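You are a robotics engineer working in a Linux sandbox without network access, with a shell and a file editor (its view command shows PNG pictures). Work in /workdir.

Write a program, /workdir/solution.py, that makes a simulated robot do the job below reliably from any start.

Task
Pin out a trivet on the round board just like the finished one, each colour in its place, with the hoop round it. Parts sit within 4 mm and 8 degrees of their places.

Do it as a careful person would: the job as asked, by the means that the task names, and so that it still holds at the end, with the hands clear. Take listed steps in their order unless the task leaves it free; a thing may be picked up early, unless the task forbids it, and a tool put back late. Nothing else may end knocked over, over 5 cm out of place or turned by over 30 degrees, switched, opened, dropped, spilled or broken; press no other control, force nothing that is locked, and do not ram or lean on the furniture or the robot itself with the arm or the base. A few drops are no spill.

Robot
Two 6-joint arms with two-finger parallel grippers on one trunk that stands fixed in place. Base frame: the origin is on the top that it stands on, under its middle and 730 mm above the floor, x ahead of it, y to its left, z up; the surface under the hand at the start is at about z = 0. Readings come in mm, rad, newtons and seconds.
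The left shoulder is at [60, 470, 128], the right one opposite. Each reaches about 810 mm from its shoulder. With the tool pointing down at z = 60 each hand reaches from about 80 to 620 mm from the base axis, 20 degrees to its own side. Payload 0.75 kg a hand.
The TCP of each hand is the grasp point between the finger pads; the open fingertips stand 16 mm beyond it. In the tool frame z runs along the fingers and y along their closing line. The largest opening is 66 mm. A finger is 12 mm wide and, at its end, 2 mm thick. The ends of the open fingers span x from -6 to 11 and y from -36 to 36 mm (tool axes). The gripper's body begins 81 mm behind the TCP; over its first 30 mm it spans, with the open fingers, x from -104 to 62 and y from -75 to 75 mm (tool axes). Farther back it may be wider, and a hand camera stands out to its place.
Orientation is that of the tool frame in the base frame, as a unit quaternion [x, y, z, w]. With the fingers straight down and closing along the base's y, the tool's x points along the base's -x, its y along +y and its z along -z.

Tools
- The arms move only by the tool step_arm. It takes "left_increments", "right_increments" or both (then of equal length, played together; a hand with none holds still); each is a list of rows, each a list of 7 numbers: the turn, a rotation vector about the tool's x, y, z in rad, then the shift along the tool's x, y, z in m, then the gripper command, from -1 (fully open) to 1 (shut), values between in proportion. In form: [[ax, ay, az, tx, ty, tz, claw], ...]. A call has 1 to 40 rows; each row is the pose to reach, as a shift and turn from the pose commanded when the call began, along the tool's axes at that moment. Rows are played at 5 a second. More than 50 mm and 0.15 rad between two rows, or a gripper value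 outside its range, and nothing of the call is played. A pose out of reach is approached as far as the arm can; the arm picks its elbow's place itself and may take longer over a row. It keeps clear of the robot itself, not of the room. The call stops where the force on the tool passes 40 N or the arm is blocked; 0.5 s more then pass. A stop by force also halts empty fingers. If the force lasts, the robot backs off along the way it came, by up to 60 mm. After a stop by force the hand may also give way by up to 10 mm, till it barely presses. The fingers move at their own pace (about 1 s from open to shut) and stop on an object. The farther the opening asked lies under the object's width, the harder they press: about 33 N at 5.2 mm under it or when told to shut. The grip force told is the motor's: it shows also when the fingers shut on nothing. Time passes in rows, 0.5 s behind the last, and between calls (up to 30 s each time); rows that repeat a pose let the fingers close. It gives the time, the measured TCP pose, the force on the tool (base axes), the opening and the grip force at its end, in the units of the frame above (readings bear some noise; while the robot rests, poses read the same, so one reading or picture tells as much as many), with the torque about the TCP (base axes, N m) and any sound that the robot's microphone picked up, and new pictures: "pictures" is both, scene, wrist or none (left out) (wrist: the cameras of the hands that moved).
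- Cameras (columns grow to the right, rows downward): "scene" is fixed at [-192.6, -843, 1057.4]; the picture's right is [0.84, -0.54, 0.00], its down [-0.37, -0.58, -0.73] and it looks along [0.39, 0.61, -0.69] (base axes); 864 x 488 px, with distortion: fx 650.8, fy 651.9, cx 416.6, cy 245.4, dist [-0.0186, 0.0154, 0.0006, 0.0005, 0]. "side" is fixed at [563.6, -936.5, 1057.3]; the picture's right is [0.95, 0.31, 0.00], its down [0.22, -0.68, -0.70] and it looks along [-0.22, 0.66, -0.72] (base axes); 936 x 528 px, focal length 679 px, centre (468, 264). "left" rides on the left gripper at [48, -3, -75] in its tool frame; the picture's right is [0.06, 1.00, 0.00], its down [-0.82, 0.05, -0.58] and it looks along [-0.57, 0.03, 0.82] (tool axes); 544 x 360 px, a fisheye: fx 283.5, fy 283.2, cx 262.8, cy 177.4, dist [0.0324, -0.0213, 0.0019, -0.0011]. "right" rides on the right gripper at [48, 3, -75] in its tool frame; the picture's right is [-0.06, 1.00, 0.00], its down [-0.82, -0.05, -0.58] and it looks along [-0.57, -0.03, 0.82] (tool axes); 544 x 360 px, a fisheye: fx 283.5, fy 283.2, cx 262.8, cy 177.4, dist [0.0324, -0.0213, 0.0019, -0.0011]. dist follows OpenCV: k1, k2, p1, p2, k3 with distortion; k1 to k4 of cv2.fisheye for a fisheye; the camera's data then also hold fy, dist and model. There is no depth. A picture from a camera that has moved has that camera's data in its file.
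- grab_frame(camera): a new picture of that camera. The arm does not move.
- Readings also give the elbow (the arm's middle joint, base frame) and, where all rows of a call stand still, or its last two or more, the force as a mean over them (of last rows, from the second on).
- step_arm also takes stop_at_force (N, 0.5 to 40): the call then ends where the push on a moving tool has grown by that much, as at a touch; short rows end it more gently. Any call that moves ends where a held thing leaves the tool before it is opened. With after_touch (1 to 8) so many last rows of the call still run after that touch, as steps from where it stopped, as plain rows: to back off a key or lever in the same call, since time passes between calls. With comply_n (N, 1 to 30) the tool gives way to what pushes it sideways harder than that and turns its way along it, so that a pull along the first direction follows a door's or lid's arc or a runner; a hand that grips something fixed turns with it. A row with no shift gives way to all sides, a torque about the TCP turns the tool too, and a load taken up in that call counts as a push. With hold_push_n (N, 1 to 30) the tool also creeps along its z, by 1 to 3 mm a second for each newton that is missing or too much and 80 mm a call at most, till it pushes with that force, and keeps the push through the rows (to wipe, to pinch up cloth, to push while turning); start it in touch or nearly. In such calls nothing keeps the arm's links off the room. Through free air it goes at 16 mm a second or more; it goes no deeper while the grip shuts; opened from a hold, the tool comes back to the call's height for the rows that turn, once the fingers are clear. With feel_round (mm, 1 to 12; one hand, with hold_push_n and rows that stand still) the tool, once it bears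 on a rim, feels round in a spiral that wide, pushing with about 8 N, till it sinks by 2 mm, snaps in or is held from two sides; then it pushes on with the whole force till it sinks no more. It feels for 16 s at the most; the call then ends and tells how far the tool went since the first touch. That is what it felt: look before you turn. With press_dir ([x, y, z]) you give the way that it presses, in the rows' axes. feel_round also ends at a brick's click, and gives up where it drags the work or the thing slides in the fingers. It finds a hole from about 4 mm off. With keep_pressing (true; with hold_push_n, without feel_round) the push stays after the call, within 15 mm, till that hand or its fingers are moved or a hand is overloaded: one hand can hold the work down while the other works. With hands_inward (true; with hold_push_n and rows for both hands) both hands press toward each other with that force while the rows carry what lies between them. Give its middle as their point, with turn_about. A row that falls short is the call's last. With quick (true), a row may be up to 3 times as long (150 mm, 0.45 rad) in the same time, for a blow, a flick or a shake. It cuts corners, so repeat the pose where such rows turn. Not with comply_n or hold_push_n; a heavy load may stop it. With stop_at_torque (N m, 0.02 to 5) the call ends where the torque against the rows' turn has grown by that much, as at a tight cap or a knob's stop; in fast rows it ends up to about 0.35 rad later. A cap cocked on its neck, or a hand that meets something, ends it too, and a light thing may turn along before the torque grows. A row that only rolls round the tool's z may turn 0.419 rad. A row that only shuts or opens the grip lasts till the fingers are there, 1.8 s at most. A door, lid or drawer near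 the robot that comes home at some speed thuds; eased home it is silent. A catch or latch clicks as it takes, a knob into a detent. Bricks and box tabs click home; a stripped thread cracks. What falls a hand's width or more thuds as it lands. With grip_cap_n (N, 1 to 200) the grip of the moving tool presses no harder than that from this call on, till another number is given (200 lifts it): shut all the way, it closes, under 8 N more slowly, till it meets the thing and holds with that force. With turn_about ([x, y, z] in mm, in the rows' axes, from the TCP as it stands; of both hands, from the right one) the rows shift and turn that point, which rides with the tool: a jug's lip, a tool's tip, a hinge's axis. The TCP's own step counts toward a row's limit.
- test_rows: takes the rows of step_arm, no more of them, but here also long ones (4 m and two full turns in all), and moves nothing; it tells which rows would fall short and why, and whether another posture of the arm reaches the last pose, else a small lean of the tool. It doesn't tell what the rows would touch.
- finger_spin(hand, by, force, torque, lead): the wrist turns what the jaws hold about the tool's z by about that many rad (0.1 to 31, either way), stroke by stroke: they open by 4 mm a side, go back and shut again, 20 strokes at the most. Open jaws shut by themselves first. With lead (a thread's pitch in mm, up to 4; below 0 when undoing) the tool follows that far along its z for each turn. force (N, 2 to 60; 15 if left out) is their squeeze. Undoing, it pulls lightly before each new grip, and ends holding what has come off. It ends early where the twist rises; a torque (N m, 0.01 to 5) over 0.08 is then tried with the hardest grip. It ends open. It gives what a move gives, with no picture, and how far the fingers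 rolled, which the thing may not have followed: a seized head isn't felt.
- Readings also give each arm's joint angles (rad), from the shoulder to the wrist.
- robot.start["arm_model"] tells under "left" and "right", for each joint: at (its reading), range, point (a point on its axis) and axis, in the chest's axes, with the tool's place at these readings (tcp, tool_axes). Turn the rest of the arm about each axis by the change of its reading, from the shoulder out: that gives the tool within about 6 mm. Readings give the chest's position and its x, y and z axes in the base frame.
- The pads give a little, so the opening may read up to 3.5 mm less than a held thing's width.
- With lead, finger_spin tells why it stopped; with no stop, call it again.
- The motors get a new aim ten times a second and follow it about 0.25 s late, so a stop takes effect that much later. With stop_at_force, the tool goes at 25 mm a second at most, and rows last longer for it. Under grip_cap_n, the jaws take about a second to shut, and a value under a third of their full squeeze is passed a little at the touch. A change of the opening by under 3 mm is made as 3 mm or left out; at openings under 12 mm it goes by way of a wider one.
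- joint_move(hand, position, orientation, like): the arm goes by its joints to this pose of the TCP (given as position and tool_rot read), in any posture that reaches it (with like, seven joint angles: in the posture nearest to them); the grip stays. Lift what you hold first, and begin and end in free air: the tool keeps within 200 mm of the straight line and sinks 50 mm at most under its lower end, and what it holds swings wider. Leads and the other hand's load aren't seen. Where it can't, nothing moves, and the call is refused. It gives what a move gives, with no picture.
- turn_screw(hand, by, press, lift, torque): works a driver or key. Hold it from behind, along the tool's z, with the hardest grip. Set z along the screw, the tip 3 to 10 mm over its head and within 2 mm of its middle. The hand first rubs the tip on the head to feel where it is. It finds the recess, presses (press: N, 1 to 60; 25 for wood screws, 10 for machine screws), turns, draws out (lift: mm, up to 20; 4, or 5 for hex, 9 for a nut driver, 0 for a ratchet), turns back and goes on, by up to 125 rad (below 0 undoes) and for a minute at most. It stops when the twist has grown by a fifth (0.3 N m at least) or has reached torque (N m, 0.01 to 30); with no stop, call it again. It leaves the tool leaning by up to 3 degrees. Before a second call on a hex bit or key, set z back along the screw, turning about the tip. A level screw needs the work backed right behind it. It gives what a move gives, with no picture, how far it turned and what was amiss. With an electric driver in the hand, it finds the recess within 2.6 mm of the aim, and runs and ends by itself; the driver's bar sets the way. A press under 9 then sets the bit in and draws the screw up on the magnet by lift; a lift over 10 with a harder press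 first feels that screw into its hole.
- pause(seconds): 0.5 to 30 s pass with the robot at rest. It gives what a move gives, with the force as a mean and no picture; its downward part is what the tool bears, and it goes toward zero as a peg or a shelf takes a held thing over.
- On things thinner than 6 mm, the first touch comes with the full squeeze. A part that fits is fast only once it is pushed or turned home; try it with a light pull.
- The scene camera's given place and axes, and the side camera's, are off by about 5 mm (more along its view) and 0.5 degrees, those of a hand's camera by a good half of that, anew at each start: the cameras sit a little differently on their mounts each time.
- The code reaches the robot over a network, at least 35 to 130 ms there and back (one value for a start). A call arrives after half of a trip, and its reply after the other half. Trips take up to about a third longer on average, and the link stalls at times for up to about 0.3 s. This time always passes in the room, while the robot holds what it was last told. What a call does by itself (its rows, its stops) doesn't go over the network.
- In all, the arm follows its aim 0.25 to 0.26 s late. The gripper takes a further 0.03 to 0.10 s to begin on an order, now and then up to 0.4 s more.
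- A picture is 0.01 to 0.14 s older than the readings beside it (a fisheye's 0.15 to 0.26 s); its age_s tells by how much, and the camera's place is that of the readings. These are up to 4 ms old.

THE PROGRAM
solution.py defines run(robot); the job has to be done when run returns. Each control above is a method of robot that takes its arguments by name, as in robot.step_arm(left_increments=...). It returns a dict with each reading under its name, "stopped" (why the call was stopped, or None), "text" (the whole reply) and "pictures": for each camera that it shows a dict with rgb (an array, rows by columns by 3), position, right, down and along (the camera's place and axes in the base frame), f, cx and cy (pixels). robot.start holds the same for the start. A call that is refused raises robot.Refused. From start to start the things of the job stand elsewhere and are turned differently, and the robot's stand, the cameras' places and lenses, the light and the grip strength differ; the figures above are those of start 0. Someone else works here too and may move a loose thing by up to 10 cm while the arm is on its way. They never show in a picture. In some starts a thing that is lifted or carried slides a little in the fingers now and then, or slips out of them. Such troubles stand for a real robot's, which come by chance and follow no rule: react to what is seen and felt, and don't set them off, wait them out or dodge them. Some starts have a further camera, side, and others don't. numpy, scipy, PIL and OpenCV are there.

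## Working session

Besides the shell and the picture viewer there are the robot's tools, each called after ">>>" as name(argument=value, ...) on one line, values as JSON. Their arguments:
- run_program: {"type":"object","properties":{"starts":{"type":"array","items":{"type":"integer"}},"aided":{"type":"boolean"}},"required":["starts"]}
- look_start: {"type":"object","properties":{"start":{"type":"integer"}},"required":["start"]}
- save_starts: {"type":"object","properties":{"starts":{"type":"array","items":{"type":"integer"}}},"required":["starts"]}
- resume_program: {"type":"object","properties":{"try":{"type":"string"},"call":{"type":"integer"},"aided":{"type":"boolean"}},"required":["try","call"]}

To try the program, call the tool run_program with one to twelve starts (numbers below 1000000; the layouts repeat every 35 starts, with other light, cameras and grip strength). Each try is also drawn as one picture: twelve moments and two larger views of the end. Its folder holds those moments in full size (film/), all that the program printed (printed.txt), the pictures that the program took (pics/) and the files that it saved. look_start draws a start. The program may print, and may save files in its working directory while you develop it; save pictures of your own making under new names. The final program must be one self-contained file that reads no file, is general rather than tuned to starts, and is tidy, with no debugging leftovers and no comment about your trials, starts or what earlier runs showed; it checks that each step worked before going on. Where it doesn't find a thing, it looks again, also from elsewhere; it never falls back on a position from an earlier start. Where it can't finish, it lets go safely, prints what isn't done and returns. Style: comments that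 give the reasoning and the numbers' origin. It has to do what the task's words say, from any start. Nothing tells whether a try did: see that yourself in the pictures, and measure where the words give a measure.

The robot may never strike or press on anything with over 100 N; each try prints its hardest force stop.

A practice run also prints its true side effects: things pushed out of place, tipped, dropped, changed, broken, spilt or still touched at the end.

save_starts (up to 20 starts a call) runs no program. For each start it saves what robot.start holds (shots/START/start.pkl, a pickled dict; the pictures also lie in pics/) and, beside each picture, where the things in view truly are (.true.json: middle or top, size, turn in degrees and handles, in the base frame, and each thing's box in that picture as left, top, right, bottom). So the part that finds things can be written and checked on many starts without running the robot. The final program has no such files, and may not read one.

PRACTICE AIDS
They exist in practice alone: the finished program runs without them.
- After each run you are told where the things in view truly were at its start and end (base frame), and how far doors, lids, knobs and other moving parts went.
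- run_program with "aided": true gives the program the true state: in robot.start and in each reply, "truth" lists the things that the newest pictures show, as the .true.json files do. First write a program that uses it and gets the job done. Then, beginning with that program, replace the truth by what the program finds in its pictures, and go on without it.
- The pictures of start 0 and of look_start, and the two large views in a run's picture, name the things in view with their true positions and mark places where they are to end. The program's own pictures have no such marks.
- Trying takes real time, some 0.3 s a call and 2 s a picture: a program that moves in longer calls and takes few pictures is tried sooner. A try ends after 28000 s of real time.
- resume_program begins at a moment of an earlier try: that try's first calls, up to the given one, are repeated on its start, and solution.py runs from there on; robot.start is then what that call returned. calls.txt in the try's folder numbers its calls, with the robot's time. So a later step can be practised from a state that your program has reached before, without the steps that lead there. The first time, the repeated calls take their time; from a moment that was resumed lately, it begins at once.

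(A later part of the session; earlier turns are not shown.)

```bash
cd /workdir && cat src/p3_board.py src/p4_parts.py
```

```text
# ---------------------------------------------------------------- the round board

# The board's make, measured in hand camera pictures from many sides.
BOARD_RADIUS, BOARD_HEIGHT, BOARD_CHAMFER = 105.7, 18.0, 1.1
PIN_HEIGHT, PIN_RADIUS, PIN_CONE = 19.8, 1.5, 2.5
SIXTHS = np.arange(6) * 60 * DEG
# The centre pin, six more for rosettes and six for beads, in the board's axes.
PINS = np.vstack([np.zeros(3), 57.15 * heading(SIXTHS + 30 * DEG), 75.2 * heading(SIXTHS)])
SCREWS = 99.6 * heading(SIXTHS) + 0.7 * UP
WOOD = np.array([1.25, 1.0, 0.68])      # its red, green and blue, as a camera without a colour cast shows them
PIVOT = 100.0       # a camera's pose is varied about a point this far ahead of it, where the fingertips are


def ring(radius, z, count=12):
    return radius * heading(np.arange(count) * 2 * np.pi / count) + z * UP


PIN_SHAPE = np.vstack([ring(PIN_RADIUS, 0), ring(PIN_RADIUS, PIN_HEIGHT - PIN_CONE), ring(0.6, PIN_HEIGHT)])


def warmth(rgb):
    """Red against blue: about 0.27 on wood, 0 on white and below 0 on the table."""
    return (rgb[..., 0] - rgb[..., 2]) / (rgb.sum(-1) + 30)


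def board_candidates(view):
    """(score, place) for the spots of the table that look most like a wooden disc of the board's size."""
    cell = 5.0
    grid = np.stack([*np.meshgrid(np.arange(0, 750, cell), np.arange(-550, 550, cell), indexing="ij")], -1)
    grid = np.dstack([grid, np.full(grid.shape[:2], BOARD_HEIGHT)])
    rgb = sample(view.visible(), view.project(grid))
    # Dark pixels are arms, which tell nothing about what lies behind them.
    wood = np.nan_to_num(np.clip((warmth(rgb) - 0.1) / 0.05, -1, 1) * (rgb.sum(-1) > 200)).astype(np.float32)
    r = np.hypot(*np.meshgrid(*[np.arange(-28, 29) * cell] * 2))
    inside, outside = (r < BOARD_RADIUS - 6) * (0.3 + r / BOARD_RADIUS), (r > BOARD_RADIUS + 6) & (r < BOARD_RADIUS + 28)
    kernel = inside / inside.sum() - outside / outside.sum()
    score = cv2.filter2D(wood, -1, kernel.astype(np.float32) / 2, borderType=cv2.BORDER_CONSTANT)
    found = []
    for _ in range(2):
        best = np.unravel_index(score.argmax(), score.shape)
        found.append((float(score[best]), grid[best]))
        score[norm(grid - grid[best]) < BOARD_RADIUS] = -1
    return found


class Board:
    """The round board: the middle of its top, and its turn."""

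    def __init__(self, centre, yaw=0.0):
        self.centre, self.yaw = np.array(centre, float), yaw

    def world(self, local):
        return self.centre + local @ rot([0, 0, self.yaw]).T

    def rim_marks(self, view, image, reach):
        """Points of the rim with the pixel where wood gives way to table, up to reach pixels from where expected."""
        out = heading(np.arange(0, 360, 2) * DEG)
        # Where the board's side faces the camera its outline is the foot, which lies in shade and counts for less.
        foot = out @ (view.p - self.centre) > BOARD_RADIUS
        P = self.centre + out * BOARD_RADIUS - np.where(foot, BOARD_HEIGHT, BOARD_CHAMFER)[:, None] * UP
        uv = view.project(P)
        along = unit(view.project(P + 0.1 * np.cross(UP, out)) - uv)
        normal = along[:, ::-1] * [1, -1]
        normal *= np.sign(((view.project(P + out) - uv) * normal).sum(1))[:, None]
        steps = np.arange(-reach - 3, reach + 3.01, 0.5)
        line = uv[:, None] + normal[:, None] * steps[:, None]
        rgb = np.mean([sample(image, line + k * along[:, None]) for k in (-1.5, 0, 1.5)], 0)
        red = rgb[..., 0] - rgb[..., 2]
        at, _ = peaks(np.nan_to_num(red[:, 4:-8] - red[:, 8:-4]))
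        rows, k = np.arange(len(P)), at.round().astype(int)
        inner, outer = rgb[rows, k], rgb[rows, k + 12]
        good = (warmth(inner) > 0.1) & (warmth(outer) < warmth(inner) - 0.15) & (outer.sum(1) > 150)
        seen = uv + normal * (at / 2 - reach)[:, None]
        return [(P[good], seen[good], normal[good] * np.where(foot, 0.15, 0.5)[good, None])]

    @staticmethod
    def brass(view):
        """High on the pins: they are darker than the wood in blue more than in red, which the grain is not."""
        return 0.5 * np.log(view.rgb[..., 0] + 15) - np.log(view.rgb[..., 2] + 15)

    def pin_marks(self, view, brass, reach):
        """The middle of each pin in view, with the pixel where a drawing of the pin matches best."""
        marks = []
        for foot in self.world(PINS):
            outline = view.project(foot + PIN_SHAPE)
            low, high = np.floor(outline.min(0) - 3).astype(int), np.ceil(outline.max(0) + 4).astype(int)
            if (low < reach).any() or (high + reach > brass.shape[::-1]).any():
                continue
            drawing = np.zeros((high - low)[::-1] * 4, np.uint8)
            hull = cv2.convexHull(((outline - low + 0.5) * 4 - 0.5).astype(np.float32))
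            cv2.fillConvexPoly(drawing, (hull * 16).round().astype(np.int32), 255, cv2.LINE_8, 4)
            drawing = cv2.resize(drawing.astype(np.float32), tuple(map(int, high - low)), interpolation=cv2.INTER_AREA)
            drawing = cv2.GaussianBlur(drawing, (0, 0), 0.9)
            if view.hidden[low[1]:high[1], low[0]:high[0]][drawing > 1].any():
                continue
            match = cv2.matchTemplate(brass[low[1] - reach:high[1] + reach, low[0] - reach:high[0] + reach],
                                      drawing, cv2.TM_CCOEFF_NORMED)
            y, x = np.unravel_index(match.argmax(), match.shape)
            if match[y, x] < 0.72 or not (0 < x < 2 * reach and 0 < y < 2 * reach):
                continue
            m = match[y - 1:y + 2, x - 1:x + 2].astype(float)
            twist = (m[2, 2] + m[0, 0] - m[0, 2] - m[2, 0]) / 4
            bend = np.array([[m[1, 2] + m[1, 0] - 2 * m[1, 1], twist], [twist, m[2, 1] + m[0, 1] - 2 * m[1, 1]]])
            fine = np.linalg.lstsq(bend, [(m[1, 0] - m[1, 2]) / 2, (m[0, 1] - m[2, 1]) / 2], rcond=None)[0]
            middle = foot + UP * PIN_HEIGHT / 2
            marks.append(point_mark(middle, view.project(middle) + np.clip(fine, -1, 1) + [x - reach, y - reach], 1.0))
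        return marks

    def screw_marks(self, view, image):
        """Each screw head in view, with the middle of its grey patch in the wood."""
        steps = np.arange(-4.5, 4.51, 0.25)
        patch = np.stack([*np.meshgrid(steps, steps), np.zeros((len(steps),) * 2)], -1)
        patch = patch[norm(patch) < 4.5]
        marks = []
        for screw in self.world(SCREWS):
            rgb = sample(image, view.project(screw + patch))
            if not np.isfinite(rgb).all():
                continue
            grey = -warmth(rgb)
            low, high = np.percentile(grey, [15, 85])
            weight = np.clip((grey - low) / (high - low + 1e-6), 0.3, 0.7) - 0.3
            if high - low > 0.08 and weight[norm(patch) > 4.1].mean() < 0.08:
                marks.append(point_mark(screw, view.project(screw + weight @ patch / weight.sum()), 0.6))
        return marks

    def locate_camera(self, view, reaches, spread):
        """The view with its camera's pose refitted to rim, pins and screws, and how many pins and screws it used.

        reaches: the search width in pixels of each round; spread: how far off (mm, rad) the pose may be.
        """
        image, brass, step, spots = view.visible(), self.brass(view), np.zeros(6), []
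        sigma = np.repeat(spread, 3)
        pivot = view.p + view.R[:, 2] * PIVOT
        for reach in reaches:
            now = view.moved(step, pivot)
            spots = self.pin_marks(now, brass, reach + 2) if reach <= 10 else []
            spots += self.screw_marks(now, image) if reach <= 3 else []
            P, seen, weight = map(np.concatenate, zip(*self.rim_marks(now, image, reach), *spots))

            def misfit(x):
                # Marks are good to about 0.3 px.
                return np.r_[((view.moved(x * sigma, pivot).project(P) - seen) * weight).sum(1), 0.3 * x]

            x, information, _ = solve(misfit, step / sigma, 0.5, 3)
            step = x * sigma
        view = view.moved(step, pivot)
        view.covariance = np.linalg.inv(information / 0.3 ** 2) * np.outer(sigma, sigma)
        return view, sum(norm(view.project(P[0]) - seen[0]) < 1.2 for P, seen, _ in spots)

    def colour_seen(self, view):
        """The red, green and blue of the empty board's top, as shares of its green."""
        rgb = sample(view.visible(), view.project(self.centre + np.vstack([ring(r, 0, 30) for r in (20, 40, 66, 88)])))
        return np.nanmedian(rgb / (rgb[:, 1:2] + 1), 0)

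    def turn_seen(self, view):
        """The turn, within 30 degrees of its own, at which the pins show best in this view."""
        brass = self.brass(view)
        ridge = cv2.GaussianBlur(brass, (0, 0), 1.5) - cv2.GaussianBlur(brass, (0, 0), 6)
        ridge[cv2.dilate(view.hidden, np.ones((13, 13), np.uint8)) > 0] = 0
        ridge = cv2.dilate(np.clip(ridge, 0, 0.15), np.ones((5, 5), np.uint8))
        turns = np.arange(-30, 30) * DEG
        P = np.array([Board(self.centre, self.yaw + turn).world(PINS[1:]) for turn in turns]) + UP * PIN_HEIGHT / 2
        return turns[np.nan_to_num(sample(ridge, view.project(P))).sum(1).argmax()]


def point_mark(point, pixel, weight):
    return np.array([point, point]), np.array([pixel, pixel]), np.eye(2) * weight


class Sight:
    """A hand camera's pose in the board's axes, with the joint readings that go with it."""

    def __init__(self, view, board):
        turn = rot([0, 0, board.yaw])
        self.q, self.R, self.colour = view.q, turn.T @ view.R, board.colour_seen(view)
        self.pivot = turn.T @ (view.p - board.centre) + self.R[:, 2] * PIVOT
        both = np.kron(np.eye(2), turn)
        # The gears' play adds about 0.3 mm and 1.5 mrad to the doubt that the picture leaves.
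        doubt = both.T @ view.covariance @ both + np.diag([0.3] * 3 + [0.0015] * 3) ** 2
        self.weights = np.linalg.cholesky(np.linalg.inv(doubt)).T

    def misfit(self, arm, board):
        turn = rot([0, 0, -board.yaw])
        p, R = arm.camera_pose(*arm.forward(self.q + arm.offsets))
        return self.weights @ np.r_[turn @ (p + R[:, 2] * PIVOT - board.centre) - self.pivot, rotvec(turn @ R @ self.R.T)]


def calibrate(arms, board):
    """Fits the arms' joint offsets, feet and camera mounts, and the board's place, to the arms' sights of it."""
    # Expected sizes: joints off by some degrees, the foot by some mm, the camera by 3 mm and 0.3 degrees.
    sigma = np.r_[[4 * DEG] * 6, 6, 6, 2, [3.0] * 3, [0.35 * DEG] * 3]
    arms = [arm for arm in arms if arm.sights]

    def misfit(x):
        board.centre, board.yaw = np.r_[x[:2], BOARD_HEIGHT], x[2] / 100
        for arm, own in zip(arms, x[3:].reshape(-1, len(sigma))):
            arm.calibration, (arm.offsets, arm.shift, shift, turn) = own.copy(), np.split(own * sigma, [6, 9, 12])
            arm.mount = (arm.given_mount[0] + shift, rot(turn) @ arm.given_mount[1])
        return np.concatenate([sight.misfit(arm, board) for arm in arms for sight in arm.sights] + [x[3:]])

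    start = np.concatenate([board.centre[:2], [board.yaw * 100]] + [arm.calibration for arm in arms])
    solve(misfit, start, 3.0)


# ---------------------------------------------------------------- rosettes, beads and the hoop

class Kind:
    """A kind of part, as a solid of revolution; profile holds (radius, height) of the upper half of its section."""

    def __init__(self, name, roughness, sure, profile):
        self.name, self.roughness, self.sure = name, roughness, sure
        self.section = np.array([(r, side * z) for r, z in profile for side in (-1, 1)])
        self.radius, self.half = self.section.max(0)
        self.surface = np.vstack([ring(r, z, 72) for r, z in self.section])


# Sections fitted to the outlines in hand camera pictures; the weave makes the outline ripple by the roughness.
ROSETTE = Kind("rosette", 0.35, 0.72, [(27.6, 0.8), (26.9, 2.2), (25.3, 3)])
BEAD = Kind("bead", 0.1, 0.85, [(9.5, 0), (9.5, 2), (9.4, 3.5), (9.05, 4.9), (8.3, 6.1), (7.3, 7.1), (6, 7.5)])
HOOP = Kind("hoop", 0.2, 0.62, [(87, 5.5), (87.8, 7), (89.5, 7.5), (91.2, 7), (92, 5.5)])
BORE_RADIUS, BORE_MOUTH = 2.6, 6.85     # where a bead's bore begins to look dark
HOOP_WALL, HOOP_STRIPES = 89.5, 54      # the radius of the middle of the hoop's wall, and its light stripes


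def opponent(rgb):
    """Lightness and two colour differences; these count double, as shadows change them least."""
    r, g, b = np.moveaxis(rgb, -1, 0)
    return np.stack([(r + g + b) / 3, 1.5 * (r - b), 2 * g - r - b], -1)


def doubt(shift, turn, lever=(0, 0, 0)):
    """The covariance of a pose that may be off by so much along and about each axis; it lies at lever from the pivot."""
    root = np.diag(np.r_[np.ones(3) * shift, np.ones(3) * turn])
    root[:3, 3:] = np.cross(root[3:, 3:], lever).T
    return root @ root.T


class Part:
    """A part's middle and axis, with the covariance of their shift and turn."""

    def __init__(self, kind, colour, centre, axis=UP, covariance=None):
        self.kind, self.colour, self.centre, self.axis = kind, colour, np.array(centre, float), unit(axis)
        self.covariance = doubt(1, 0.02) if covariance is None else covariance
        self.swell = self.match = self.seen = 0.0    # the share of the visible outline that lay on an edge; the share visible

    def __str__(self):
        return f"{self.colour} {self.kind.name}"

    def placed(self, p, R):
        """This part, given in the frame (p, R), in the outer frame."""
        both = np.kron(np.eye(2), R)
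        return Part(self.kind, self.colour, p + R @ self.centre, R @ self.axis, both @ self.covariance @ both.T)

    def within(self, p, R):
        return self.placed(-R.T @ p, R.T)

    def alike(self, other):
        return self.kind is other.kind and self.colour == other.colour

    def near(self, other, view):
        """Whether the two could be one and the same part; along the view's line of sight that is hard to tell."""
        way, sight = other.centre - self.centre, unit(self.centre - view.p)
        return self.kind is other.kind and norm(np.cross(way, sight)) < 0.5 * self.kind.radius + 4 and norm(way) < 40

    def bulk(self):
        return self.points(self.kind.surface[::3])

    def tilt(self):
        return np.arccos(min(1.0, abs(self.axis[2])))

    def angle_to(self, other):
        return np.arccos(min(1.0, abs(self.axis @ other.axis)))

    def points(self, local):
        return self.centre + local @ turn_between(UP, self.axis).T

    def outline(self, view):
        """Points of the part that lie on its outline in this view, and for each a direction out of the part."""
        if self.kind is HOOP:
            out = ring(1, 0, 120)
            P = self.points(out[:, None] * HOOP.section[:, :1] + UP * HOOP.section[:, 1:])
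            across = unit(np.cross(self.points(np.cross(UP, out)) - self.centre, P.mean(1) - view.p))
            extent, rows = ((P - view.p) * across[:, None]).sum(2), np.arange(len(P))
            return np.vstack([P[rows, extent.argmax(1)], P[rows, extent.argmin(1)]]), np.vstack([across, -across])
< truncated lines 285-302 >
...w.project(P + 0.1 * across) - uv) * normal).sum(1))[:, None]
        line = uv[:, None] + normal[:, None] * np.arange(-reach - 1, reach + 4.01, 0.5)[:, None]
        colour = np.mean([sample(image, line + k * tangent[:, None]) for k in (-1, 0, 1)], 0)
        change = norm(opponent(colour[:, 4:] - colour[:, :-4]))
        # The outline has an even ground outside it, which the edges within the weave have not.
        edge = change[:, :-6] - 0.6 * np.nan_to_num(np.maximum(change[:, 6:] - 8, 0))
        level = 20 + 0.15 * np.nan_to_num(colour[:, 2:-8].mean(2))
        strength = np.nan_to_num(np.tanh(np.maximum(edge, 0) / level))
        # First the whole outline is shifted and swollen to where it meets most edges; then each point looks round it.
        steps = np.arange(-reach, reach + 0.1, max(1, reach / 8))
        trials = np.array(list(itertools.product(steps, steps, steps[np.abs(steps) <= reach / 3])))
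        offset = trials[:, :2] @ normal.T + trials[:, 2:]
        index = np.clip((offset + reach) * 2, 0, 4 * reach).round().astype(int)
        votes = (strength[np.arange(len(P)), index] * (np.abs(offset) <= reach)).sum(1) - 0.5 * norm(trials) / reach
        near = np.exp(-0.5 * ((np.arange(4 * reach + 1) / 2 - reach - offset[votes.argmax(), :, None]) / (1.5 + reach / 4)) ** 2)
        k = np.clip((np.nan_to_num(edge) * near).argmax(1), 1, 4 * reach - 1)
        rows = np.arange(len(P))
        around = change[rows[:, None], k[:, None] + [-1, 0, 1]]
        visible = np.isfinite(change[:, 2 * reach - 2:2 * reach + 3]).all(1)
        good = np.isfinite(around).all(1) & (strength[rows, k] > 0.25)
        at = k + peaks(np.nan_to_num(around))[0] - 1
        return P[good], (uv + normal * (at / 2 - reach)[:, None])[good], normal[good], visible

    def bore_mark(self, view, reach):
        """The mouth of a bead's bore with the pixel of the dark spot that matches it; None if none shows."""
        facing = self.axis * np.sign(self.axis @ (view.p - self.centre))
        mouth = self.centre + facing * BORE_MOUTH
        if facing @ unit(view.p - mouth) < 0.35:
            return None
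        uv = view.project(mouth)
        rim = view.project(mouth + ring(BORE_RADIUS, 0) @ turn_between(UP, facing).T) - uv
        spots = uv + np.stack(np.meshgrid(*[np.arange(-reach, reach + 0.1, 0.5)] * 2), -1)
        light = np.log(view.visible().sum(2) + 30)
        inside, outside = (sample(light, spots[:, :, None] + rim * k) for k in (0.7, 1.35))
        contrast = np.nan_to_num(np.sort(outside - inside, -1)[..., :9].mean(-1))
        if contrast.max() < 0.07:
            return None
        weight = np.maximum(contrast - 0.8 * contrast.max(), 0)
        return mouth, (spots * weight[..., None]).sum((0, 1)) / weight.sum()

    def fit(self, view, slack, reaches=(8, 3, 2), swell=None):
        """The part refitted to this view; slack is the covariance of what may have changed since the last one.

        Blur, glare and the weave swell the outline by some pixels; swell gives them where they are known.
        """
        image, x = view.visible(), np.zeros(7)
        root = np.linalg.cholesky(self.covariance + slack + doubt(1e-3, 1e-5))
        rough = np.hypot(0.45, self.kind.roughness * view.f[0] / norm(self.centre - view.p))
        swell, leeway = (0.0, rough) if swell is None else (swell, 0.25)
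        part = self
        for reach in reaches:
            P, seen, normal, visible = part.edge_marks(view, image, reach)
            edges = len(P)
            bore = part.bore_mark(view, reach + 2) if self.kind is BEAD and reach <= 4 else None
            if bore:
                P, seen, normal = (np.vstack(pair) for pair in zip((P, seen, normal), point_mark(*bore, 2.0)))
            arms = (P - part.centre) @ rot(root[3:] @ x[:6])

            def misfit(x):
                step = root @ x[:6]
                error = ((view.project(self.centre + step[:3] + arms @ rot(step[3:]).T) - seen) * normal).sum(1)
                error[:edges] += swell + leeway * x[6]
                return np.r_[error, x]      # neighbouring marks err alike, so each counts as good to 1 px only

            x, information, error = solve(misfit, x, 0.7, 3)
            step = root @ x[:6]
            part = Part(self.kind, self.colour, self.centre + step[:3], rot(step[3:]) @ self.axis,
                        root @ np.linalg.inv(information)[:6, :6] @ root.T)
        part.seen, part.swell = visible.mean(), swell + leeway * x[6]
        part.match = min(1.0, np.exp(-0.5 * (error[:edges] / (0.3 + 0.6 * rough)) ** 2).sum() / max(visible.sum(), 12))
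        # A bead's outline suits several tilts and only its dark bore tells which. That has to show if the bead
        # faces the camera, unless the camera looks right through it.
        facing = abs(part.axis @ unit(view.p - part.centre))
        if self.kind is BEAD and not (bore and norm(error[edges:edges + 2]) < 2.5):
            part.match *= 0.7 if 0.55 < facing < 0.96 else 0.86
        # Seen edge on, a rosette would match any straight edge.
        if self.kind is ROSETTE and facing < 0.3:
            part.match *= 0.5
        return part

    def study(self, views):
        """The pose that suits all these views best; it is tried upright first, then tilted every way."""
        tilts = {BEAD: (35, 65, 90), ROSETTE: (18, 36, 55), HOOP: (7, 14)}[self.kind]
        axes = [self.axis] + [UP * np.cos(tilt * DEG) + way for tilt in tilts for way in ring(np.sin(tilt * DEG), 0, 8)]
        best = None
        for axis in axes:
            part, matches = Part(self.kind, self.colour, self.centre, axis, doubt([4, 4, 8], tilts[0] * DEG / 2)), []
            for view in views:
                part = part.fit(view, doubt(0.7, 0.005), (18, 7, 3, 2))
                matches.append(part.match)
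            # A part lies on something, between the table and the pins' tips; one view tells heights to about 8 mm.
            lowest = part.bulk()[:, 2].min()
            part.match = np.mean(matches) / 2 + min(matches) / 2 - max(0, -8 - lowest, lowest - 40) / 50
            if best is None or part.match > best.match + 0.02:
                best = part
            if best.match > self.kind.sure:
                break
        return best

    def gone(self, view):
        """Whether this view has a good sight of the part's place and shows no such outline there."""
        way = self.centre - view.p
        if norm(way) > 380 or unit(way)[2] > -0.7 or not np.isfinite(sample(view.rgb, view.project(self.centre[None]))).all():
            return False
        part = self.fit(view, doubt(4, 0.05), (10, 3, 2))
        return part.seen > 0.75 and part.match < 0.3

    def told(self, rows, values, sigmas):
        """The part, given that these rows of its pose (shift, then turn) have to change by values, give or take."""
        gain = self.covariance[:, rows] @ np.linalg.inv(self.covariance[np.ix_(rows, rows)] + np.diag(np.square(sigmas)))
        step = gain @ values
        part = Part(self.kind, self.colour, self.centre + step[:3], rot(step[3:]) @ self.axis,
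                    self.covariance - gain @ self.covariance[rows])
        part.match, part.swell = self.match, self.swell
        return part

    def colour_seen(self, view):
        """The colour that this view shows in the part's place; None if no part has it, or if it is not one all over."""
        facing = unit(view.p - self.centre)
        if self.kind is HOOP:
            # In step with the stripes, the logarithm of the lightness swings by 0.3 to 0.5; on other things by 0.05.
            wall = self.points(ring(HOOP_WALL, 4 * np.sign(self.axis @ facing), 720))
            light = np.log(sample(view.visible(0.4), view.project(wall)).sum(1) + 60).reshape(12, -1)
            wave = np.exp(2j * np.pi * HOOP_STRIPES * np.arange(60) / 720)
            swing = 2 * np.abs(((light - light.mean(1, keepdims=True)) * wave).mean(1))
            return "striped" if (swing > 0.12).sum() > max(2, np.isfinite(swing).sum() / 2) else None
        if self.kind is BEAD:
            P = self.centre + np.stack([ring(r, 0, 24) for r in (4.5, 6, 7.5)], 1) @ turn_between(UP, facing).T
        else:
            P = self.points(np.stack([ring(r, np.sign(self.axis @ facing) * 3, 48) for r in (14, 17, 20, 23)], 1))
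        rgb = sample(view.visible(0.4), view.project(P)) + 3
        # Each picture has an exposure of its own, so lightness is taken against the picture's bright parts.
        rgb /= np.percentile(view.rgb[::4, ::4].mean(2), 85)
        whole, *sectors = (colour_name(self.kind, some.reshape(-1, 3)) for some in [rgb, *np.split(rgb, 6)])
        # A cream bead is smooth, unlike the weave: its lightness changes little from one sample to the next.
        change = np.abs(np.diff(np.log(rgb.sum(2)), axis=0))
        if self.kind is BEAD and whole == "cream" and (change > 0.2).sum() > 0.22 * np.isfinite(change).sum():
            return None
        shown = np.isfinite(rgb[..., 0]).reshape(6, -1).mean(1) > 1 / 3
        return whole if sectors.count(whole) > (0.45 if self.kind is BEAD else 0.7) * shown.sum() else None


def colour_name(kind, rgb):
    """The colour of a part of this kind that shows these pixels; None if there is none such, or too few show.

    As logarithms against green, (red, blue) measure (-0.43, -0.32) on green and (0.04, -0.11) on cream beads,
    (0.1, -0.2) on cream, (0.07, -0.05) on black and (0.25 or more, -0.1) on red rosettes, (0.22, -0.39) on wood
    and (-0.13, 0.11) on the table.
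    """
    shown = np.isfinite(rgb[:, 0])
    if shown.mean() <= 1 / 3:
        return None
    dark, light, bright = np.log(np.percentile(rgb[shown].mean(1), [20, 50, 80]))
    red, _, blue = np.log(np.median(rgb[shown] / rgb[shown, 1:2], 0))
    if kind is BEAD:
        if red < -0.22 and blue < -0.12:
            return "green"
        return "cream" if -0.08 < red < 0.2 and blue > -0.3 and light > -0.7 else None
    if red < -0.03 or blue < -0.28:
        return None
    if red > 0.2:
        return "red"
    # Glare can make the black one light or speckled, but not yellow.
    if bright - dark > max(0.42, 1.1 + 4 * blue):
        return "striped"
    return "black" if light - 5 * blue < 0.2 else "cream"


def on_table(P):
    """Whether places lie on the robot's table; the next table has hoops and bands that are no part of the job."""
    return (P[..., 0] > -90) & (P[..., 0] < 740) & (np.abs(P[..., 1]) < 570)


def spot_discs(view, kind, height):
    """Guesses at parts of this kind: discs of its size that have more of a part's colour than all round them."""
    r, g, b = np.moveaxis(np.log(view.visible(0.7) + 20), -1, 0)
    pale = np.minimum(np.minimum(r, g), b)
    uv = np.stack(np.meshgrid(*[np.arange(0.0, n, 2) for n in pale.shape[::-1]]), -1)
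    centres = view.at_height(uv, height)
    sight = unit(centres - view.p)
    u = unit(np.cross(sight, UP + 1e-6))
    sideways, upright, flat = (view.project(centres + e) - uv for e in (u, np.cross(u, sight), np.cross(u, UP)))

    def circle(image, radius, other, middle=uv):
        """The image's values, least first, on a circle round each pixel; sideways and other span its plane."""
        x, y, _ = ring(1, 0, 16).T[..., None]
        offsets = (sideways[:, :, None] * x + other[:, :, None] * y) * np.atleast_3d(radius)[..., None]
        values = sample(image, (middle[:, :, None] + offsets).reshape(len(uv), -1, 2))
        return np.sort(values.reshape(*offsets.shape[:3], -1), 2)

    # A bead looks round from all sides; a rosette is taken to lie flat.
    if kind is BEAD:
        creamy = np.minimum(g - np.nanmedian(g) + 0.6, 0) - 1.5 * np.hypot(r - g - 0.05, b - g + 0.11)
        # Where wood meets table their colours mix to cream, in a line that is too thin to last through this.
        creamy = cv2.morphologyEx(np.nan_to_num(creamy, nan=-1), cv2.MORPH_OPEN, np.ones((3, 3), np.uint8))
        image, other = np.dstack([1.5 * (g - np.maximum(r, b)), pale, creamy]), upright
    else:
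        busy = cv2.GaussianBlur(np.nan_to_num(stripes(view)), (0, 0), 2)
        image, other = np.dstack([r - g, 2 * pale, -np.maximum(r, b), busy]), flat
    inside = circle(image, 0.7 * kind.radius, other)
    outside = -circle(-image, 1.1 * kind.radius + 1.5 + 2 / norm(sideways), other)
    contrast = np.nan_to_num(inside[:, :, 2:7].mean(2) - outside[:, :, 1:3].mean(2)).max(-1)
    if kind is BEAD:
        # On pale wood in glare only the bore tells; unlike a brass pin it is as dark in red as in blue.
        mouth, image = view.project(centres + BORE_MOUTH * UP), np.dstack([1.4 * r - 0.4 * b, creamy])
        face, bore = circle(image, 4.8, flat, mouth), circle(image, 1.3, flat, mouth)
        darker, uneven = face[:, :, 1, 0] - bore[:, :, 12, 0], face[:, :, 13, 0] - face[:, :, 1, 0]
        contrast = np.fmax(contrast, (darker - 0.7 * uneven) * (face[:, :, 8, 1] > -0.2))
    usable = np.isfinite(outside[:, :, 10, 0]) & (sight[..., 2] < -0.6) & on_table(centres) & (norm(other) > 0.45)
    score = cv2.GaussianBlur((contrast * usable).clip(0).astype(np.float32), (0, 0), 0.6)
    found = []
    while score.max() > (0.1 if kind is BEAD else 0.15) and len(found) < 16:
        best = np.unravel_index(score.argmax(), score.shape)
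        near = norm(centres - centres[best]) < 1.5 * kind.radius
        weight = np.maximum(score - 0.5 * score[best], 0) * near
        found.append(Part(kind, None, np.tensordot(weight, centres, 2) / weight.sum()))
        score[near] = 0
    return found


def stripes(view):
    """1 where light and dark lie close together, as on the hoop, and 0 on even ground."""
    light, window = np.log(cv2.GaussianBlur(view.rgb.sum(2), (0, 0), 0.6) + 60), np.ones((5, 5), np.uint8)
    image = np.clip((cv2.dilate(light, window) - cv2.erode(light, window) - 0.15) / 0.55, 0, 1)
    image[view.hidden > 0] = np.nan
    return image


def spot_hoop(view, height):
    """A guess at the hoop, if there is one: the best ring of stripes that has its size and even ground round it."""
    cell = 3.0
    x, y = np.meshgrid(np.arange(-90, 740, cell), np.arange(-600, 600, cell), indexing="ij")
    grid = np.dstack([x, y, np.full(x.shape, height)])
    busy = sample(stripes(view), view.project(grid))
    shown = (np.isfinite(busy) & (unit(grid - view.p)[..., 2] < -0.45)).astype(np.float32)
    r = np.hypot(*np.meshgrid(*[np.arange(-40, 41) * cell] * 2))

    def mean_on(radius):
        band = (np.abs(r - radius) < cell).astype(np.float32)
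        total, share = (cv2.filter2D(image, -1, band / band.sum(), borderType=cv2.BORDER_CONSTANT)
                        for image in (np.nan_to_num(busy) * shown, shown))
        return total / np.maximum(share, 0.6)

    score = mean_on(HOOP.radius - 2.5) - mean_on(HOOP.radius + 16)
    best = np.unravel_index(score.argmax(), score.shape)
    return [Part(HOOP, None, grid[best])] if score[best] > 0.35 else []
```

```bash
cd /workdir && sed -n 74,104p src/p4_parts.py; cat src/p5_room.py
```

```text
        """Points of the part that lie on its outline in this view, and for each a direction out of the part."""
        if self.kind is HOOP:
            out = ring(1, 0, 120)
            P = self.points(out[:, None] * HOOP.section[:, :1] + UP * HOOP.section[:, 1:])
            across = unit(np.cross(self.points(np.cross(UP, out)) - self.centre, P.mean(1) - view.p))
            extent, rows = ((P - view.p) * across[:, None]).sum(2), np.arange(len(P))
            return np.vstack([P[rows, extent.argmax(1)], P[rows, extent.argmin(1)]]), np.vstack([across, -across])
        P = self.points(self.kind.surface)
        Q = (P - view.p) @ turn_between(UP, unit(self.centre - view.p))
        flat = (1000 * Q[:, :2] / np.maximum(Q[:, 2:], 1)).astype(np.float32)
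        hull = cv2.convexHull(flat, returnPoints=False).ravel()
        hull = np.r_[hull, hull[0]]
        # The points are spread evenly, so that the share of them on an edge is a share of the outline's length.
        length = np.r_[0, np.cumsum(norm(np.diff(flat[hull], axis=0)))]
        P = np.column_stack([np.interp(np.arange(72) * length[-1] / 72, length, x) for x in P[hull].T])
        across = unit(np.cross(np.roll(P, 1, 0) - np.roll(P, -1, 0), P - view.p))
        return P, across * np.sign((across * (P - self.centre)).sum())

    def edge_marks(self, view, image, reach):
        """The outline's points with the pixels and normals of the picture's edges, up to reach pixels away."""
        P, across = self.outline(view)
        uv = view.project(P)
        tangent = unit(view.project(P + 0.1 * np.cross(across, unit(P - view.p))) - uv)
        normal = tangent[:, ::-1] * [1, -1]
        normal *= np.sign(((view.project(P + 0.1 * across) - uv) * normal).sum(1))[:, None]
        line = uv[:, None] + normal[:, None] * np.arange(-reach - 1, reach + 4.01, 0.5)[:, None]
        colour = np.mean([sample(image, line + k * tangent[:, None]) for k in (-1, 0, 1)], 0)
        change = norm(opponent(colour[:, 4:] - colour[:, :-4]))
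        # The outline has an even ground outside it, which the edges within the weave have not.
        edge = change[:, :-6] - 0.6 * np.nan_to_num(np.maximum(change[:, 6:] - 8, 0))
        level = 20 + 0.15 * np.nan_to_num(colour[:, 2:-8].mean(2))
# ---------------------------------------------------------------- the finished trivet on its stand

# The stand's make, measured in hand camera pictures: the card's lean and the height of the trivet's middle.
CARD_LEAN, SAMPLE_HEIGHT = 57.7 * DEG, 106.0
# The stand's side view as (distance behind the trivet's middle, height); it is 240 mm wide.
STAND_SIDE, STAND_HALF_WIDTH = np.array([[-68, 0], [-68, 14], [66, 228], [88, 230], [120, 10], [120, 0]]), 121.0
KINDS = [ROSETTE] * 7 + [BEAD] * 6      # what goes on each pin


class Stand:
    """The middle of the finished trivet, the way its card leans away, and how far off that place may be."""

    def __init__(self, middle, yaw, margin):
        self.middle, self.yaw, self.margin = middle, yaw, margin
        # The card's axes answer to the board's: up the card is away from the robot, as a worker would compare them.
        self.R = rot([0, 0, yaw]) @ rot([0, -CARD_LEAN, 0])

    def outline(self):
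        side = np.array([[x, 0, z] for x, z in STAND_SIDE])
        local = np.vstack([side + [0, y, 0] for y in np.linspace(-STAND_HALF_WIDTH, STAND_HALF_WIDTH, 7)])
        return self.middle * [1, 1, 0] + local @ rot([0, 0, self.yaw]).T

    def pattern(self, view):
        """The colour on each pin, None where it does not show."""
        return [Part(kind, None, self.middle + self.R @ (pin + UP * (kind.half - HOOP.half)), self.R[:, 2]).colour_seen(view)
                for kind, pin in zip(KINDS, PINS)]


def find_stand(view, margin):
    """The stand as this view shows it; None if it does not show."""
    rgb = view.visible()
    r, g, b = np.moveaxis(np.log(rgb + 20), -1, 0)
    image = np.clip(np.dstack([stripes(view), (r - g - 0.3) / 0.2, (g - np.maximum(r, b) - 0.05) / 0.15,
                               (warmth(rgb) - 0.05) / 0.1]), 0, 1)
    along = np.linspace(-1, 1, 12)[:, None] * [0, 112, 0]

    def shown(poses, local, channel):
        """The channel's mean over the last axis of points given in the card's axes, for poses (x, y, z, yaw)."""
        c, s = np.cos(poses[:, 3:]), np.sin(poses[:, 3:])
        x, y, z = (local.reshape(-1, 3) @ rot([0, -CARD_LEAN, 0]).T).T
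        P = poses[:, None, :3] + np.stack([c * x - s * y, s * x + c * y, 0 * c + z], -1)
        values = np.nan_to_num(sample(image[..., channel], view.project(P)), nan=0.2)
        return values.reshape(-1, *local.shape[:-1]).mean(-1)

    def score(poses):
        """A ring of stripes on a plain card, red rosettes and green beads inside it, and a wooden lip below."""
        hoop = shown(poses, ring(89.5, 3, 24), 0) - shown(poses, ring(105, -7.5, 24), 0)
        red = np.sort(shown(poses, PINS[1:7, None] + ring(22, -2, 8), 1), 1)[:, -2:].mean(1)
        green = np.sort(shown(poses, PINS[7:, None] + ring(5, 3, 4), 2), 1)[:, -3:].mean(1)
        lip = shown(poses, along + [-115, 0, -1], 3) - shown(poses, along + [-104, 0, -7.5], 3)
        return hoop + 0.5 * (red + green + lip) - 0.1 * ((poses[:, 2] - SAMPLE_HEIGHT) / margin * 2) ** 2

    grid = block((150, -500, -48), (740, 500, 48), 8)
    poses = np.column_stack([grid[:, :2], np.full(len(grid), SAMPLE_HEIGHT), grid[:, 2] * DEG])
    poses = np.vstack([some[shown(some, PINS[1:7], 1) > 0.25] for some in np.array_split(poses, 8)])[:30000]
    if len(poses) == 0:
        return None
    best = poses[score(poses).argmax()]
    for step in (4, 4, 3, 2, 2, 1, 1):
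        poses = best + step * np.array(list(itertools.product((-1, 0, 1), repeat=4))) * [1, 1, 1, DEG]
        best = poses[score(poses).argmax()]
    return Stand(best[:3], best[3], margin) if score(best[None])[0] > 1.3 else None


# ---------------------------------------------------------------- keeping clear

def block(low, high, step):
    axes = [np.linspace(a, b, int(np.ceil((b - a) / step)) + 1) for a, b in zip(low, high)]
    return np.stack(np.meshgrid(*axes), -1).reshape(-1, 3)


# The open hand in tool axes, within the stated bounds and as the fixed cameras show it: rail, bracket, camera,
# wrist, knuckles and fingertips.
HAND = np.vstack([block((-24, -76, -111), (24, 76, -78), 16), block((-106, -26, -140), (-24, 26, -81), 16),
                  block((24, -16, -111), (64, 16, -68), 16), block((-35, -35, -235), (35, 35, -111), 24),
                  block((-22, -69, -78), (22, 69, -34), 20)])
TIPS = block((-2, -35, TIP), (8, 35, TIP), 12)


def finger_points(shut, opening):
    """All that the two fingers fill between these two openings, in tool axes; they are wedges."""
    up, x, y = block((0, 0, 0), (1, 1, 1), 0.125).T
    up = up ** 1.5
    finger = np.column_stack([-1.6 - 18 * up + x * (9.8 + 28 * up),
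                              shut / 2 + y * ((opening - shut) / 2 + 2.2 + 22 * up), TIP - 50 * up])
    return np.vstack([finger, finger * [1, -1, 1]])


class Heights:
    """How high things reach over each spot of the table."""
    CELL, CORNER, SHAPE = 2.0, np.array([-260.0, -720.0]), (540, 720)

    def __init__(self, top=None):
        # The table counts as 1 mm lower than it is: the soft arm may brush it with its fingertips.
        self.top = np.full(self.SHAPE, -1, np.float32) if top is None else top.copy()
        self.widened = {}

    @classmethod
    def places(cls):
        return np.moveaxis(np.indices(cls.SHAPE), 0, -1) * cls.CELL + cls.CORNER

    def cells(self, P):
        index = np.clip(((P[..., :2] - self.CORNER) / self.CELL).round().astype(int), 0, np.array(self.SHAPE) - 1)
        return index[..., 0], index[..., 1]

    def post(self, centre, radius, top):
        near = block(centre * [1, 1, 0] - [radius, radius, 0], centre * [1, 1, 0] + [radius, radius, 0], self.CELL / 2)
        cells = self.cells(near[norm((near - centre)[:, :2]) <= radius])
        self.top[cells] = np.maximum(self.top[cells], top)

    def add_part(self, part):
        shares = [1] if part.kind is HOOP else np.linspace(0, 1, int(part.kind.radius))
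        P = part.points(np.vstack([ring(r * share, z, int(4 * r)) for r, z in part.kind.section for share in shares]))
        np.maximum.at(self.top, self.cells(P), P[:, 2] + 0.5)

    def add_stand(self, stand):
        x, y = np.moveaxis((self.places() - stand.middle[:2]) @ rot([0, 0, stand.yaw])[:2, :2], -1, 0)
        x = x - np.clip(x - STAND_SIDE[2, 0], -stand.margin, stand.margin)
        top = np.interp(x, *STAND_SIDE[1:-1].T, left=-1, right=-1)
        self.top = np.maximum(self.top, np.where(np.abs(y) < STAND_HALF_WIDTH + stand.margin, top, -1).astype(np.float32))

    def gap(self, P, margin):
        """The least height of these points above anything that comes within margin of them sideways."""
        if margin not in self.widened:
            size = 2 * int(round(margin / self.CELL)) + 1
            self.widened[margin] = cv2.dilate(self.top, cv2.getStructuringElement(cv2.MORPH_ELLIPSE, (size, size)))
        return (P[..., 2] - self.widened[margin][self.cells(P)]).min()


def forearm_points(arm, q):
    """The underside of the forearm, which is about 70 mm thick."""
    elbow, _, wrist = arm.frames(q)[2][2:5]
    across = unit(np.cross(wrist - elbow, UP))
    return np.vstack([np.linspace(elbow, wrist, 14) + across * y - 35 * UP for y in (-35, 0, 35)])
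```

```bash
cd /workdir && cat src/p6_bench.py
```

```text
# ---------------------------------------------------------------- getting about and looking

# (radius, top) of the robot's mast and of an arm's foot as the fixed cameras show them, with 10 mm to spare.
MAST, FOOT = [(60, 60), (50, 125), (35, 600)], [(113, 25), (75, 200)]
CRUISE = 58.0       # fingertips and load travel this high: 20 mm over the pins, and what slips out falls little
MARGINS = [-6, 0, 4, 8, 16, 28]     # grades of clearance; the first stands for none
SIGHT = unit([-0.36, 0, 0.93])      # from the hand camera past the fingertips, in tool axes
LOW_WOOD = 11.0                     # the height of the boards that the parts come on
# Views of the board that tell the joints' errors apart, the farthest first: yaw, tilt, roll (degrees), distance.
CALIBRATION_VIEWS = [(0, 0, 0, 210), (0, 30, -10, 170), (50, 10, 0, 140), (50, 30, 10, 110),
                     (15, -10, 0, 110), (0, 10, -10, 85), (-30, 25, 0, 100), (-30, -5, 10, 150)]


def level(v):
    return v * np.array([1.0, 1.0, 0.0])


def find_way(arm, start, end, passable):
    """Postures from start to end, all of them passable; None if there seem to be none.

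    Unless the direct swing will do, trees of random short moves grow from both ends till a swing joins them.
    """
    def clear(a, b):
        return b is not None and passable(b) and all(map(passable, arm.swing(a, b)))

    stops, trees, dice = [start, end] * clear(start, end), ([[start]], [[end]]), np.random.default_rng(0)
    for k in range(600):
        if stops:
            for skipped in range(len(stops) - 2, 0, -1):
                if clear(stops[skipped - 1], stops[skipped + 1]):
                    del stops[skipped]
            return [q for a, b in zip(stops, stops[1:]) for q in arm.swing(a, b)]
        own, other = trees[k % 2], trees[1 - k % 2]
        branch = own[dice.integers(len(own))]
        p, R = arm.forward(branch[-1])
        shift, turn = dice.normal(size=(2, 3)) * [[90, 90, 40], [0.15, 0.15, 0.6]] * dice.uniform(0.3, 1)
        q = arm.inverse(p + level(shift) + abs(shift[2]) * UP, rot(turn) @ R, branch[-1])
        if clear(branch[-1], q):
            own.append(branch + [q])
            rest = min(other, key=lambda rest: norm(rest[-1] - q))
            stops = (own[-1] + rest[::-1])[::-1 if k % 2 else 1] * clear(q, rest[-1])
    return None


class Bench:
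    """The arms and all that they have seen of the table."""

    def __init__(self, robot):
        self.robot = robot
        self.arms = [Arm(robot, side) for side in ("left", "right")]
        self.posts = [(np.zeros(3), *post) for post in MAST] + [(level(arm.shoulder), *post) for arm in self.arms for post in FOOT]
        self.board = None
        self.loose, self.seated, self.ruled_out = [], [], []
        self.wood = np.full(Heights.SHAPE, np.nan)      # 1 where wood showed last, 0 where the table did
        self.map_room(None)

    def map_room(self, stand):
        self.stand, self.tall = stand, Heights()
        x, y = np.moveaxis(Heights.places(), -1, 0)
        self.tall.top[(x > 740) | (np.abs(y) > 590)] = 600      # the walls and the next table's things
        for post in self.posts:
            self.tall.post(*post)
        if stand:
            self.tall.add_stand(stand)

    def obstacles(self, target=None):
        """The heights of everything known but the target."""
        heights = Heights(np.maximum(self.tall.top, np.where(self.wood > 0, LOW_WOOD, -1).astype(np.float32)))
        others = self.seated + self.loose
        if target:
            others = [part for part in others if part.kind is not target.kind or norm(part.centre - target.centre) > 9]
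            if target.kind is BEAD:     # a cream bead may itself have passed for wood
                heights.top[norm(Heights.places() - target.centre[:2]) < BEAD.radius + 4] = -1
        heights.post(self.board.centre, BOARD_RADIUS, BOARD_HEIGHT)
        for pin in self.board.world(PINS):
            heights.post(pin, PIN_RADIUS + 0.5, BOARD_HEIGHT + PIN_HEIGHT)
        for part in others:
            heights.add_part(part)
        return heights

    # Getting about.

    @staticmethod
    def shape(load):
        return np.vstack([HAND, TIPS] + ([load.bulk()] if load else []))

    def room(self, arm, q):
        """The grade of clearance between the tall things and the forearm, hand and load in this posture."""
        p, R = arm.forward(q)
        P = np.vstack([p + self.shape(arm.load) @ R.T, forearm_points(arm, q)])
        P[:, 2] = np.maximum(P[:, 2], 5)
        return next((margin for margin in MARGINS[:0:-1] if self.tall.gap(P, margin) > 3), MARGINS[0])

    def rise(self, p, R, load):
        return CRUISE - p[2] - (self.shape(load) @ R[2]).min()

    def climb(self, arm, q):
        """The way up from this posture to cruising height; at full stretch it leans toward the shoulder."""
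        p, R = arm.forward(q)
        rise = self.rise(p, R, arm.load)
        if rise < 2:
            return [q]
        for lean in (0, 0.5):
            path = arm.line(q, p + rise * (UP + lean * unit(level(arm.shoulder - p))), R)
            if path:
                return [q] + path
        raise Trouble(f"the {arm.side} arm cannot rise from there")

    @staticmethod
    def home(arm):
        """Beside the work, where the arm hides nothing from the fixed cameras and is out of the other's way."""
        return arm.posture(level(arm.shoulder) + [200, 0, 220], pointing(0))

    def route(self, arm, goal):
        """Up, across and down to the posture goal; None if there is no clear way."""
        up, down = self.climb(arm, arm.joints()), self.climb(arm, goal)[::-1]
        ends = [(arm.forward(q)[0], self.room(arm, q)) for q in (up[-1], down[0])]

        def passable(q):
            """High enough, hand down, and with the margin; toward its ends a way need be no clearer than they."""
            p, R = arm.forward(q)
            wanted = min(margin, *(room + 0.12 * norm(p - at) for at, room in ends))
            return (-300 < self.rise(p, R, arm.load) < 9 and R[2, 2] < -0.55 and arm.allows(q, 0) and
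                    self.room(arm, q) >= max(m for m in MARGINS if m <= wanted))

        for margin in (16, 8):
            across = find_way(arm, up[-1], down[0], passable)
            if across:
                return up[1:] + across + down[1:]
        return None

    def park(self, arm):
        if not arm.parked:
            arm.follow(self.route(arm, self.home(arm)))
            arm.parked = True
        if not arm.aim_known:
            arm.fix_aim()

    def travel(self, arm, goal):
        """Goes to the posture goal, with the other arm out of the way, and returns the view from there."""
        for other in self.arms:
            if other is not arm or not arm.aim_known:
                self.park(other)
        path = self.route(arm, goal)
        arm.parked = arm.parked and path is None
        return arm.follow(path, look=True)

    # Looking.

    def viewpoint(self, arm, spot, R, distance):
        """The posture that shows the spot from so far off, if it is clear and nothing tall is in the line of sight."""
        q = arm.posture(spot - R @ (SIGHT * distance + arm.mount[0]), R)
        if q is None or self.rise(*arm.forward(q), None) > 10 or self.room(arm, q) < 16:
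            return None
        return q if self.tall.gap(spot - np.outer(np.arange(40, distance, 8), R @ SIGHT), 4) > 0 else None

    def views_of(self, spot, distance, turn=0.0):
        """Looks at the spot from the handiest side, then from others that differ from all before by 28 degrees."""
        def effort(option):
            arm, yaw, tilt = option
            return ((yaw - turn) / 70) ** 2 + (tilt / 22) ** 2 + 0.6 * arm.parked + ((norm(spot - arm.shoulder) - 350) / 250) ** 2

        options, sights = list(itertools.product(self.arms, range(-120, 121, 30), (-25, -10, 5, 20, 35))), []
        while options:
            options.sort(key=effort, reverse=True)
            arm, yaw, tilt = options.pop()
            R = pointing(bearing(spot - arm.shoulder) + yaw * DEG, tilt * DEG)
            if all(sight @ R @ SIGHT < np.cos(28 * DEG) for sight in sights):
                q = self.viewpoint(arm, spot, R, distance)
                if q is not None and self.route(arm, q):
                    sights.append(R @ SIGHT)
                    arm.opening = FULL_OPENING
                    yield self.travel(arm, q)

    def by_board(self, view, parts=()):
        """The view with its camera placed by the board's rim, pins and screws, where these parts leave them open."""
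        masked = view.copy()
        for part in [*self.seated, *self.loose, *parts]:
            if part.kind is not HOOP:
                masked.cover(part.bulk(), 3)
        # The calibrated arm is good to about 1 mm and 0.25 degrees here.
        placed = self.board.locate_camera(masked, (5, 3), (1, 0.25 * DEG))[0]
        placed.hidden = view.hidden
        return placed

    def notice(self, view):
        """Brings the loose parts and the map of wood up to date with this view, and returns the parts that it shows."""
        view = view.copy()
        view.cover(self.stand.outline(), 5)
        for centre, radius, top in self.posts:
            for z in np.arange(0, top, 40):
                view.cover(centre + np.vstack([ring(radius - 5, z), ring(radius - 5, min(z + 40, top))]))
        # Parts lie on the table or on boards and pedestals up to 22 mm high.
        guesses = spot_discs(view, BEAD, 12) + spot_discs(view, ROSETTE, 18) + spot_hoop(view, HOOP.half)
        found = []
        for part in guesses:
            likely = part.kind is HOOP or part.colour_seen(view)
            if likely and not any(part.near(other, view) for other in self.seated + self.ruled_out):
                part = part.study([view])
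                part.colour = part.colour_seen(view)
                sound = part.colour and part.match > part.kind.sure - 0.14 and part.seen > 0.5
                if sound and not any(part.near(other, view) for other in self.seated + found):
                    found.append(part)
        self.loose = [old for old in self.loose if not (any(old.near(new, view) for new in found) or old.gone(view))] + found
        for part in found + self.seated:
            view.cover(part.bulk(), 4)
        view.cover(self.board.centre + np.vstack([ring(BOARD_RADIUS, z, 36) for z in (0, -BOARD_HEIGHT)]), 3)
        cells = np.dstack([Heights.places(), np.full(Heights.SHAPE, LOW_WOOD - 2)])
        warm = warmth(sample(view.visible(), view.project(cells)))
        shown = np.isfinite(warm) & (unit(cells - view.p)[..., 2] < -0.65)
        self.wood[shown] = warm[shown] > 0.07
        return found

    def survey(self, spot, turn=0.0):
        for view in itertools.islice(self.views_of(level(spot), 330, turn), 1):
            self.notice(view)

    def inspect(self, hint):
        """The exact pose of a part that was last seen here, from two sides; None if it is not there."""
        self.loose = [part for part in self.loose if part is not hint]
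        views, part = [], hint
        for view in itertools.islice(self.views_of(hint.centre, 300 if hint.kind is HOOP else 175), 3):
            if self.on_board(hint):
                view = self.by_board(view, [hint])
            same = [other for other in self.notice(view) if other.alike(hint) and norm(other.centre - hint.centre) < 45]
            if same:
                part = min(same, key=lambda other: norm(other.centre - part.centre))
                self.loose.remove(part)
            views.append(view)
            if len(views) > 1:
                best = max((part.study(pair) for pair in itertools.combinations(views, 2)), key=lambda fit: fit.match)
                if best.match > hint.kind.sure - 0.22 and hint.colour in [best.colour_seen(view) for view in views]:
                    return self.at_rest(best)
        self.ruled_out.append(part)
        return None

    def on_board(self, part):
        return norm(level(part.centre - self.board.centre)) < BOARD_RADIUS

    def at_rest(self, part):
        """A part that stands about upright at about the height of a known surface is taken to stand on it."""
        floors = [BOARD_HEIGHT, BOARD_HEIGHT + 2 * ROSETTE.half] if self.on_board(part) else [0, 10, 22]
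        drop = min((floor + part.kind.half - part.centre[2] for floor in floors), key=abs)
        if abs(drop) > 3.5 or part.tilt() > {BEAD: 14, ROSETTE: 6, HOOP: 2}[part.kind] * DEG:
            return part
        upright = rotvec(turn_between(part.axis, UP * np.sign(part.axis[2])))
        return part.told([2, 3, 4], [drop, *upright[:2]], [0.4, 0.003, 0.003])

    # Taking stock.

    def overviews(self):
        """The fixed cameras' pictures, then the hand cameras' from above the stand's top."""
        for camera in ("scene", "side"):
            if camera in self.robot.start["pictures"]:
                yield View(self.robot.grab_frame(camera=camera)["pictures"][camera])
        for tilt, arm, azimuth in itertools.product((15, 30), self.arms, (65, 40)):
            azimuth *= -np.sign(arm.shoulder[1]) * DEG
            yield self.travel(arm, arm.posture(level(arm.shoulder) + 330 * heading(azimuth) + 300 * UP, pointing(azimuth, tilt * DEG)))

    def find_board_and_stand(self):
        best = 0
        for view in self.overviews():
            if not self.stand:
                self.map_room(find_stand(view, 30))
            score, place = board_candidates(view)[0]
            if score > best:
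                best, self.board = score, Board(place)
            # The whole disc scores near 1, the square stock board near 0.5.
            if self.stand and best > 0.7:
                return
        if not self.stand or best < 0.55:
            raise Trouble("the finished trivet or the round board was not found")

    def calibrate(self, arm):
        """The motors' readings are off by degrees, so the arm learns its true pose from pictures of the empty board."""
        outward = -np.sign(arm.shoulder[1])
        for yaw, tilt, roll, distance in CALIBRATION_VIEWS:
            R = pointing(bearing(self.board.centre - arm.shoulder) - outward * yaw * DEG, tilt * DEG, roll * DEG)
            q = arm.posture(self.board.centre - R @ SIGHT * distance, R)
            # Without a first sight the hand may be some centimetres off, and stays well away.
            if q is None or self.room(arm, q) < 16 or (distance < 140 and not arm.sights) or not self.route(arm, q):
                continue
            view, board = self.travel(arm, q), Board(self.board.centre, self.board.yaw)
            if not arm.sights:
                board.centre = min((place for _, place in board_candidates(view)), key=lambda place: norm(place - board.centre))
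            view, _ = board.locate_camera(view, (25, 15), (15, 3 * DEG))
            board.yaw += board.turn_seen(view)
            view, spots = board.locate_camera(view, (10, 5, 3, 3), (15, 5 * DEG))
            if spots >= 6:
                arm.sights.append(Sight(view, board))
                calibrate(self.arms, self.board)
        if len(arm.sights) < 3:
            raise Trouble(f"the {arm.side} hand's camera did not make out the board's pins")
        arm.gains = (WOOD / np.median([sight.colour for sight in arm.sights], 0)).astype(np.float32)

    def read_sample(self):
        """The colour on each pin of the finished trivet, once it has won by two votes among the views from its front."""
        votes = [collections.Counter() for _ in PINS]
        arms = sorted(self.arms, key=lambda arm: arm.parked)
        for distance, arm, yaw, tilt in itertools.product((260, 320, 210), arms, (0, 20, -20, 40, -40), (30, 15, 40)):
            R = pointing(self.stand.yaw + yaw * DEG, tilt * DEG)
            q = self.viewpoint(arm, self.stand.middle + 40 * self.stand.R[:, 2], R, distance)
            if q is None or not self.route(arm, q):
                continue
            view = self.travel(arm, q)
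            stand = find_stand(view, 8)
            if stand:
                self.map_room(stand)
                for vote, colour in zip(votes, stand.pattern(view)):
                    vote.update([colour] if colour else [])
                if all(vote and 2 * max(vote.values()) - sum(vote.values()) >= 2 for vote in votes):
                    return [max(vote, key=vote.get) for vote in votes]
        raise Trouble("the finished trivet's colours could not be read")
```

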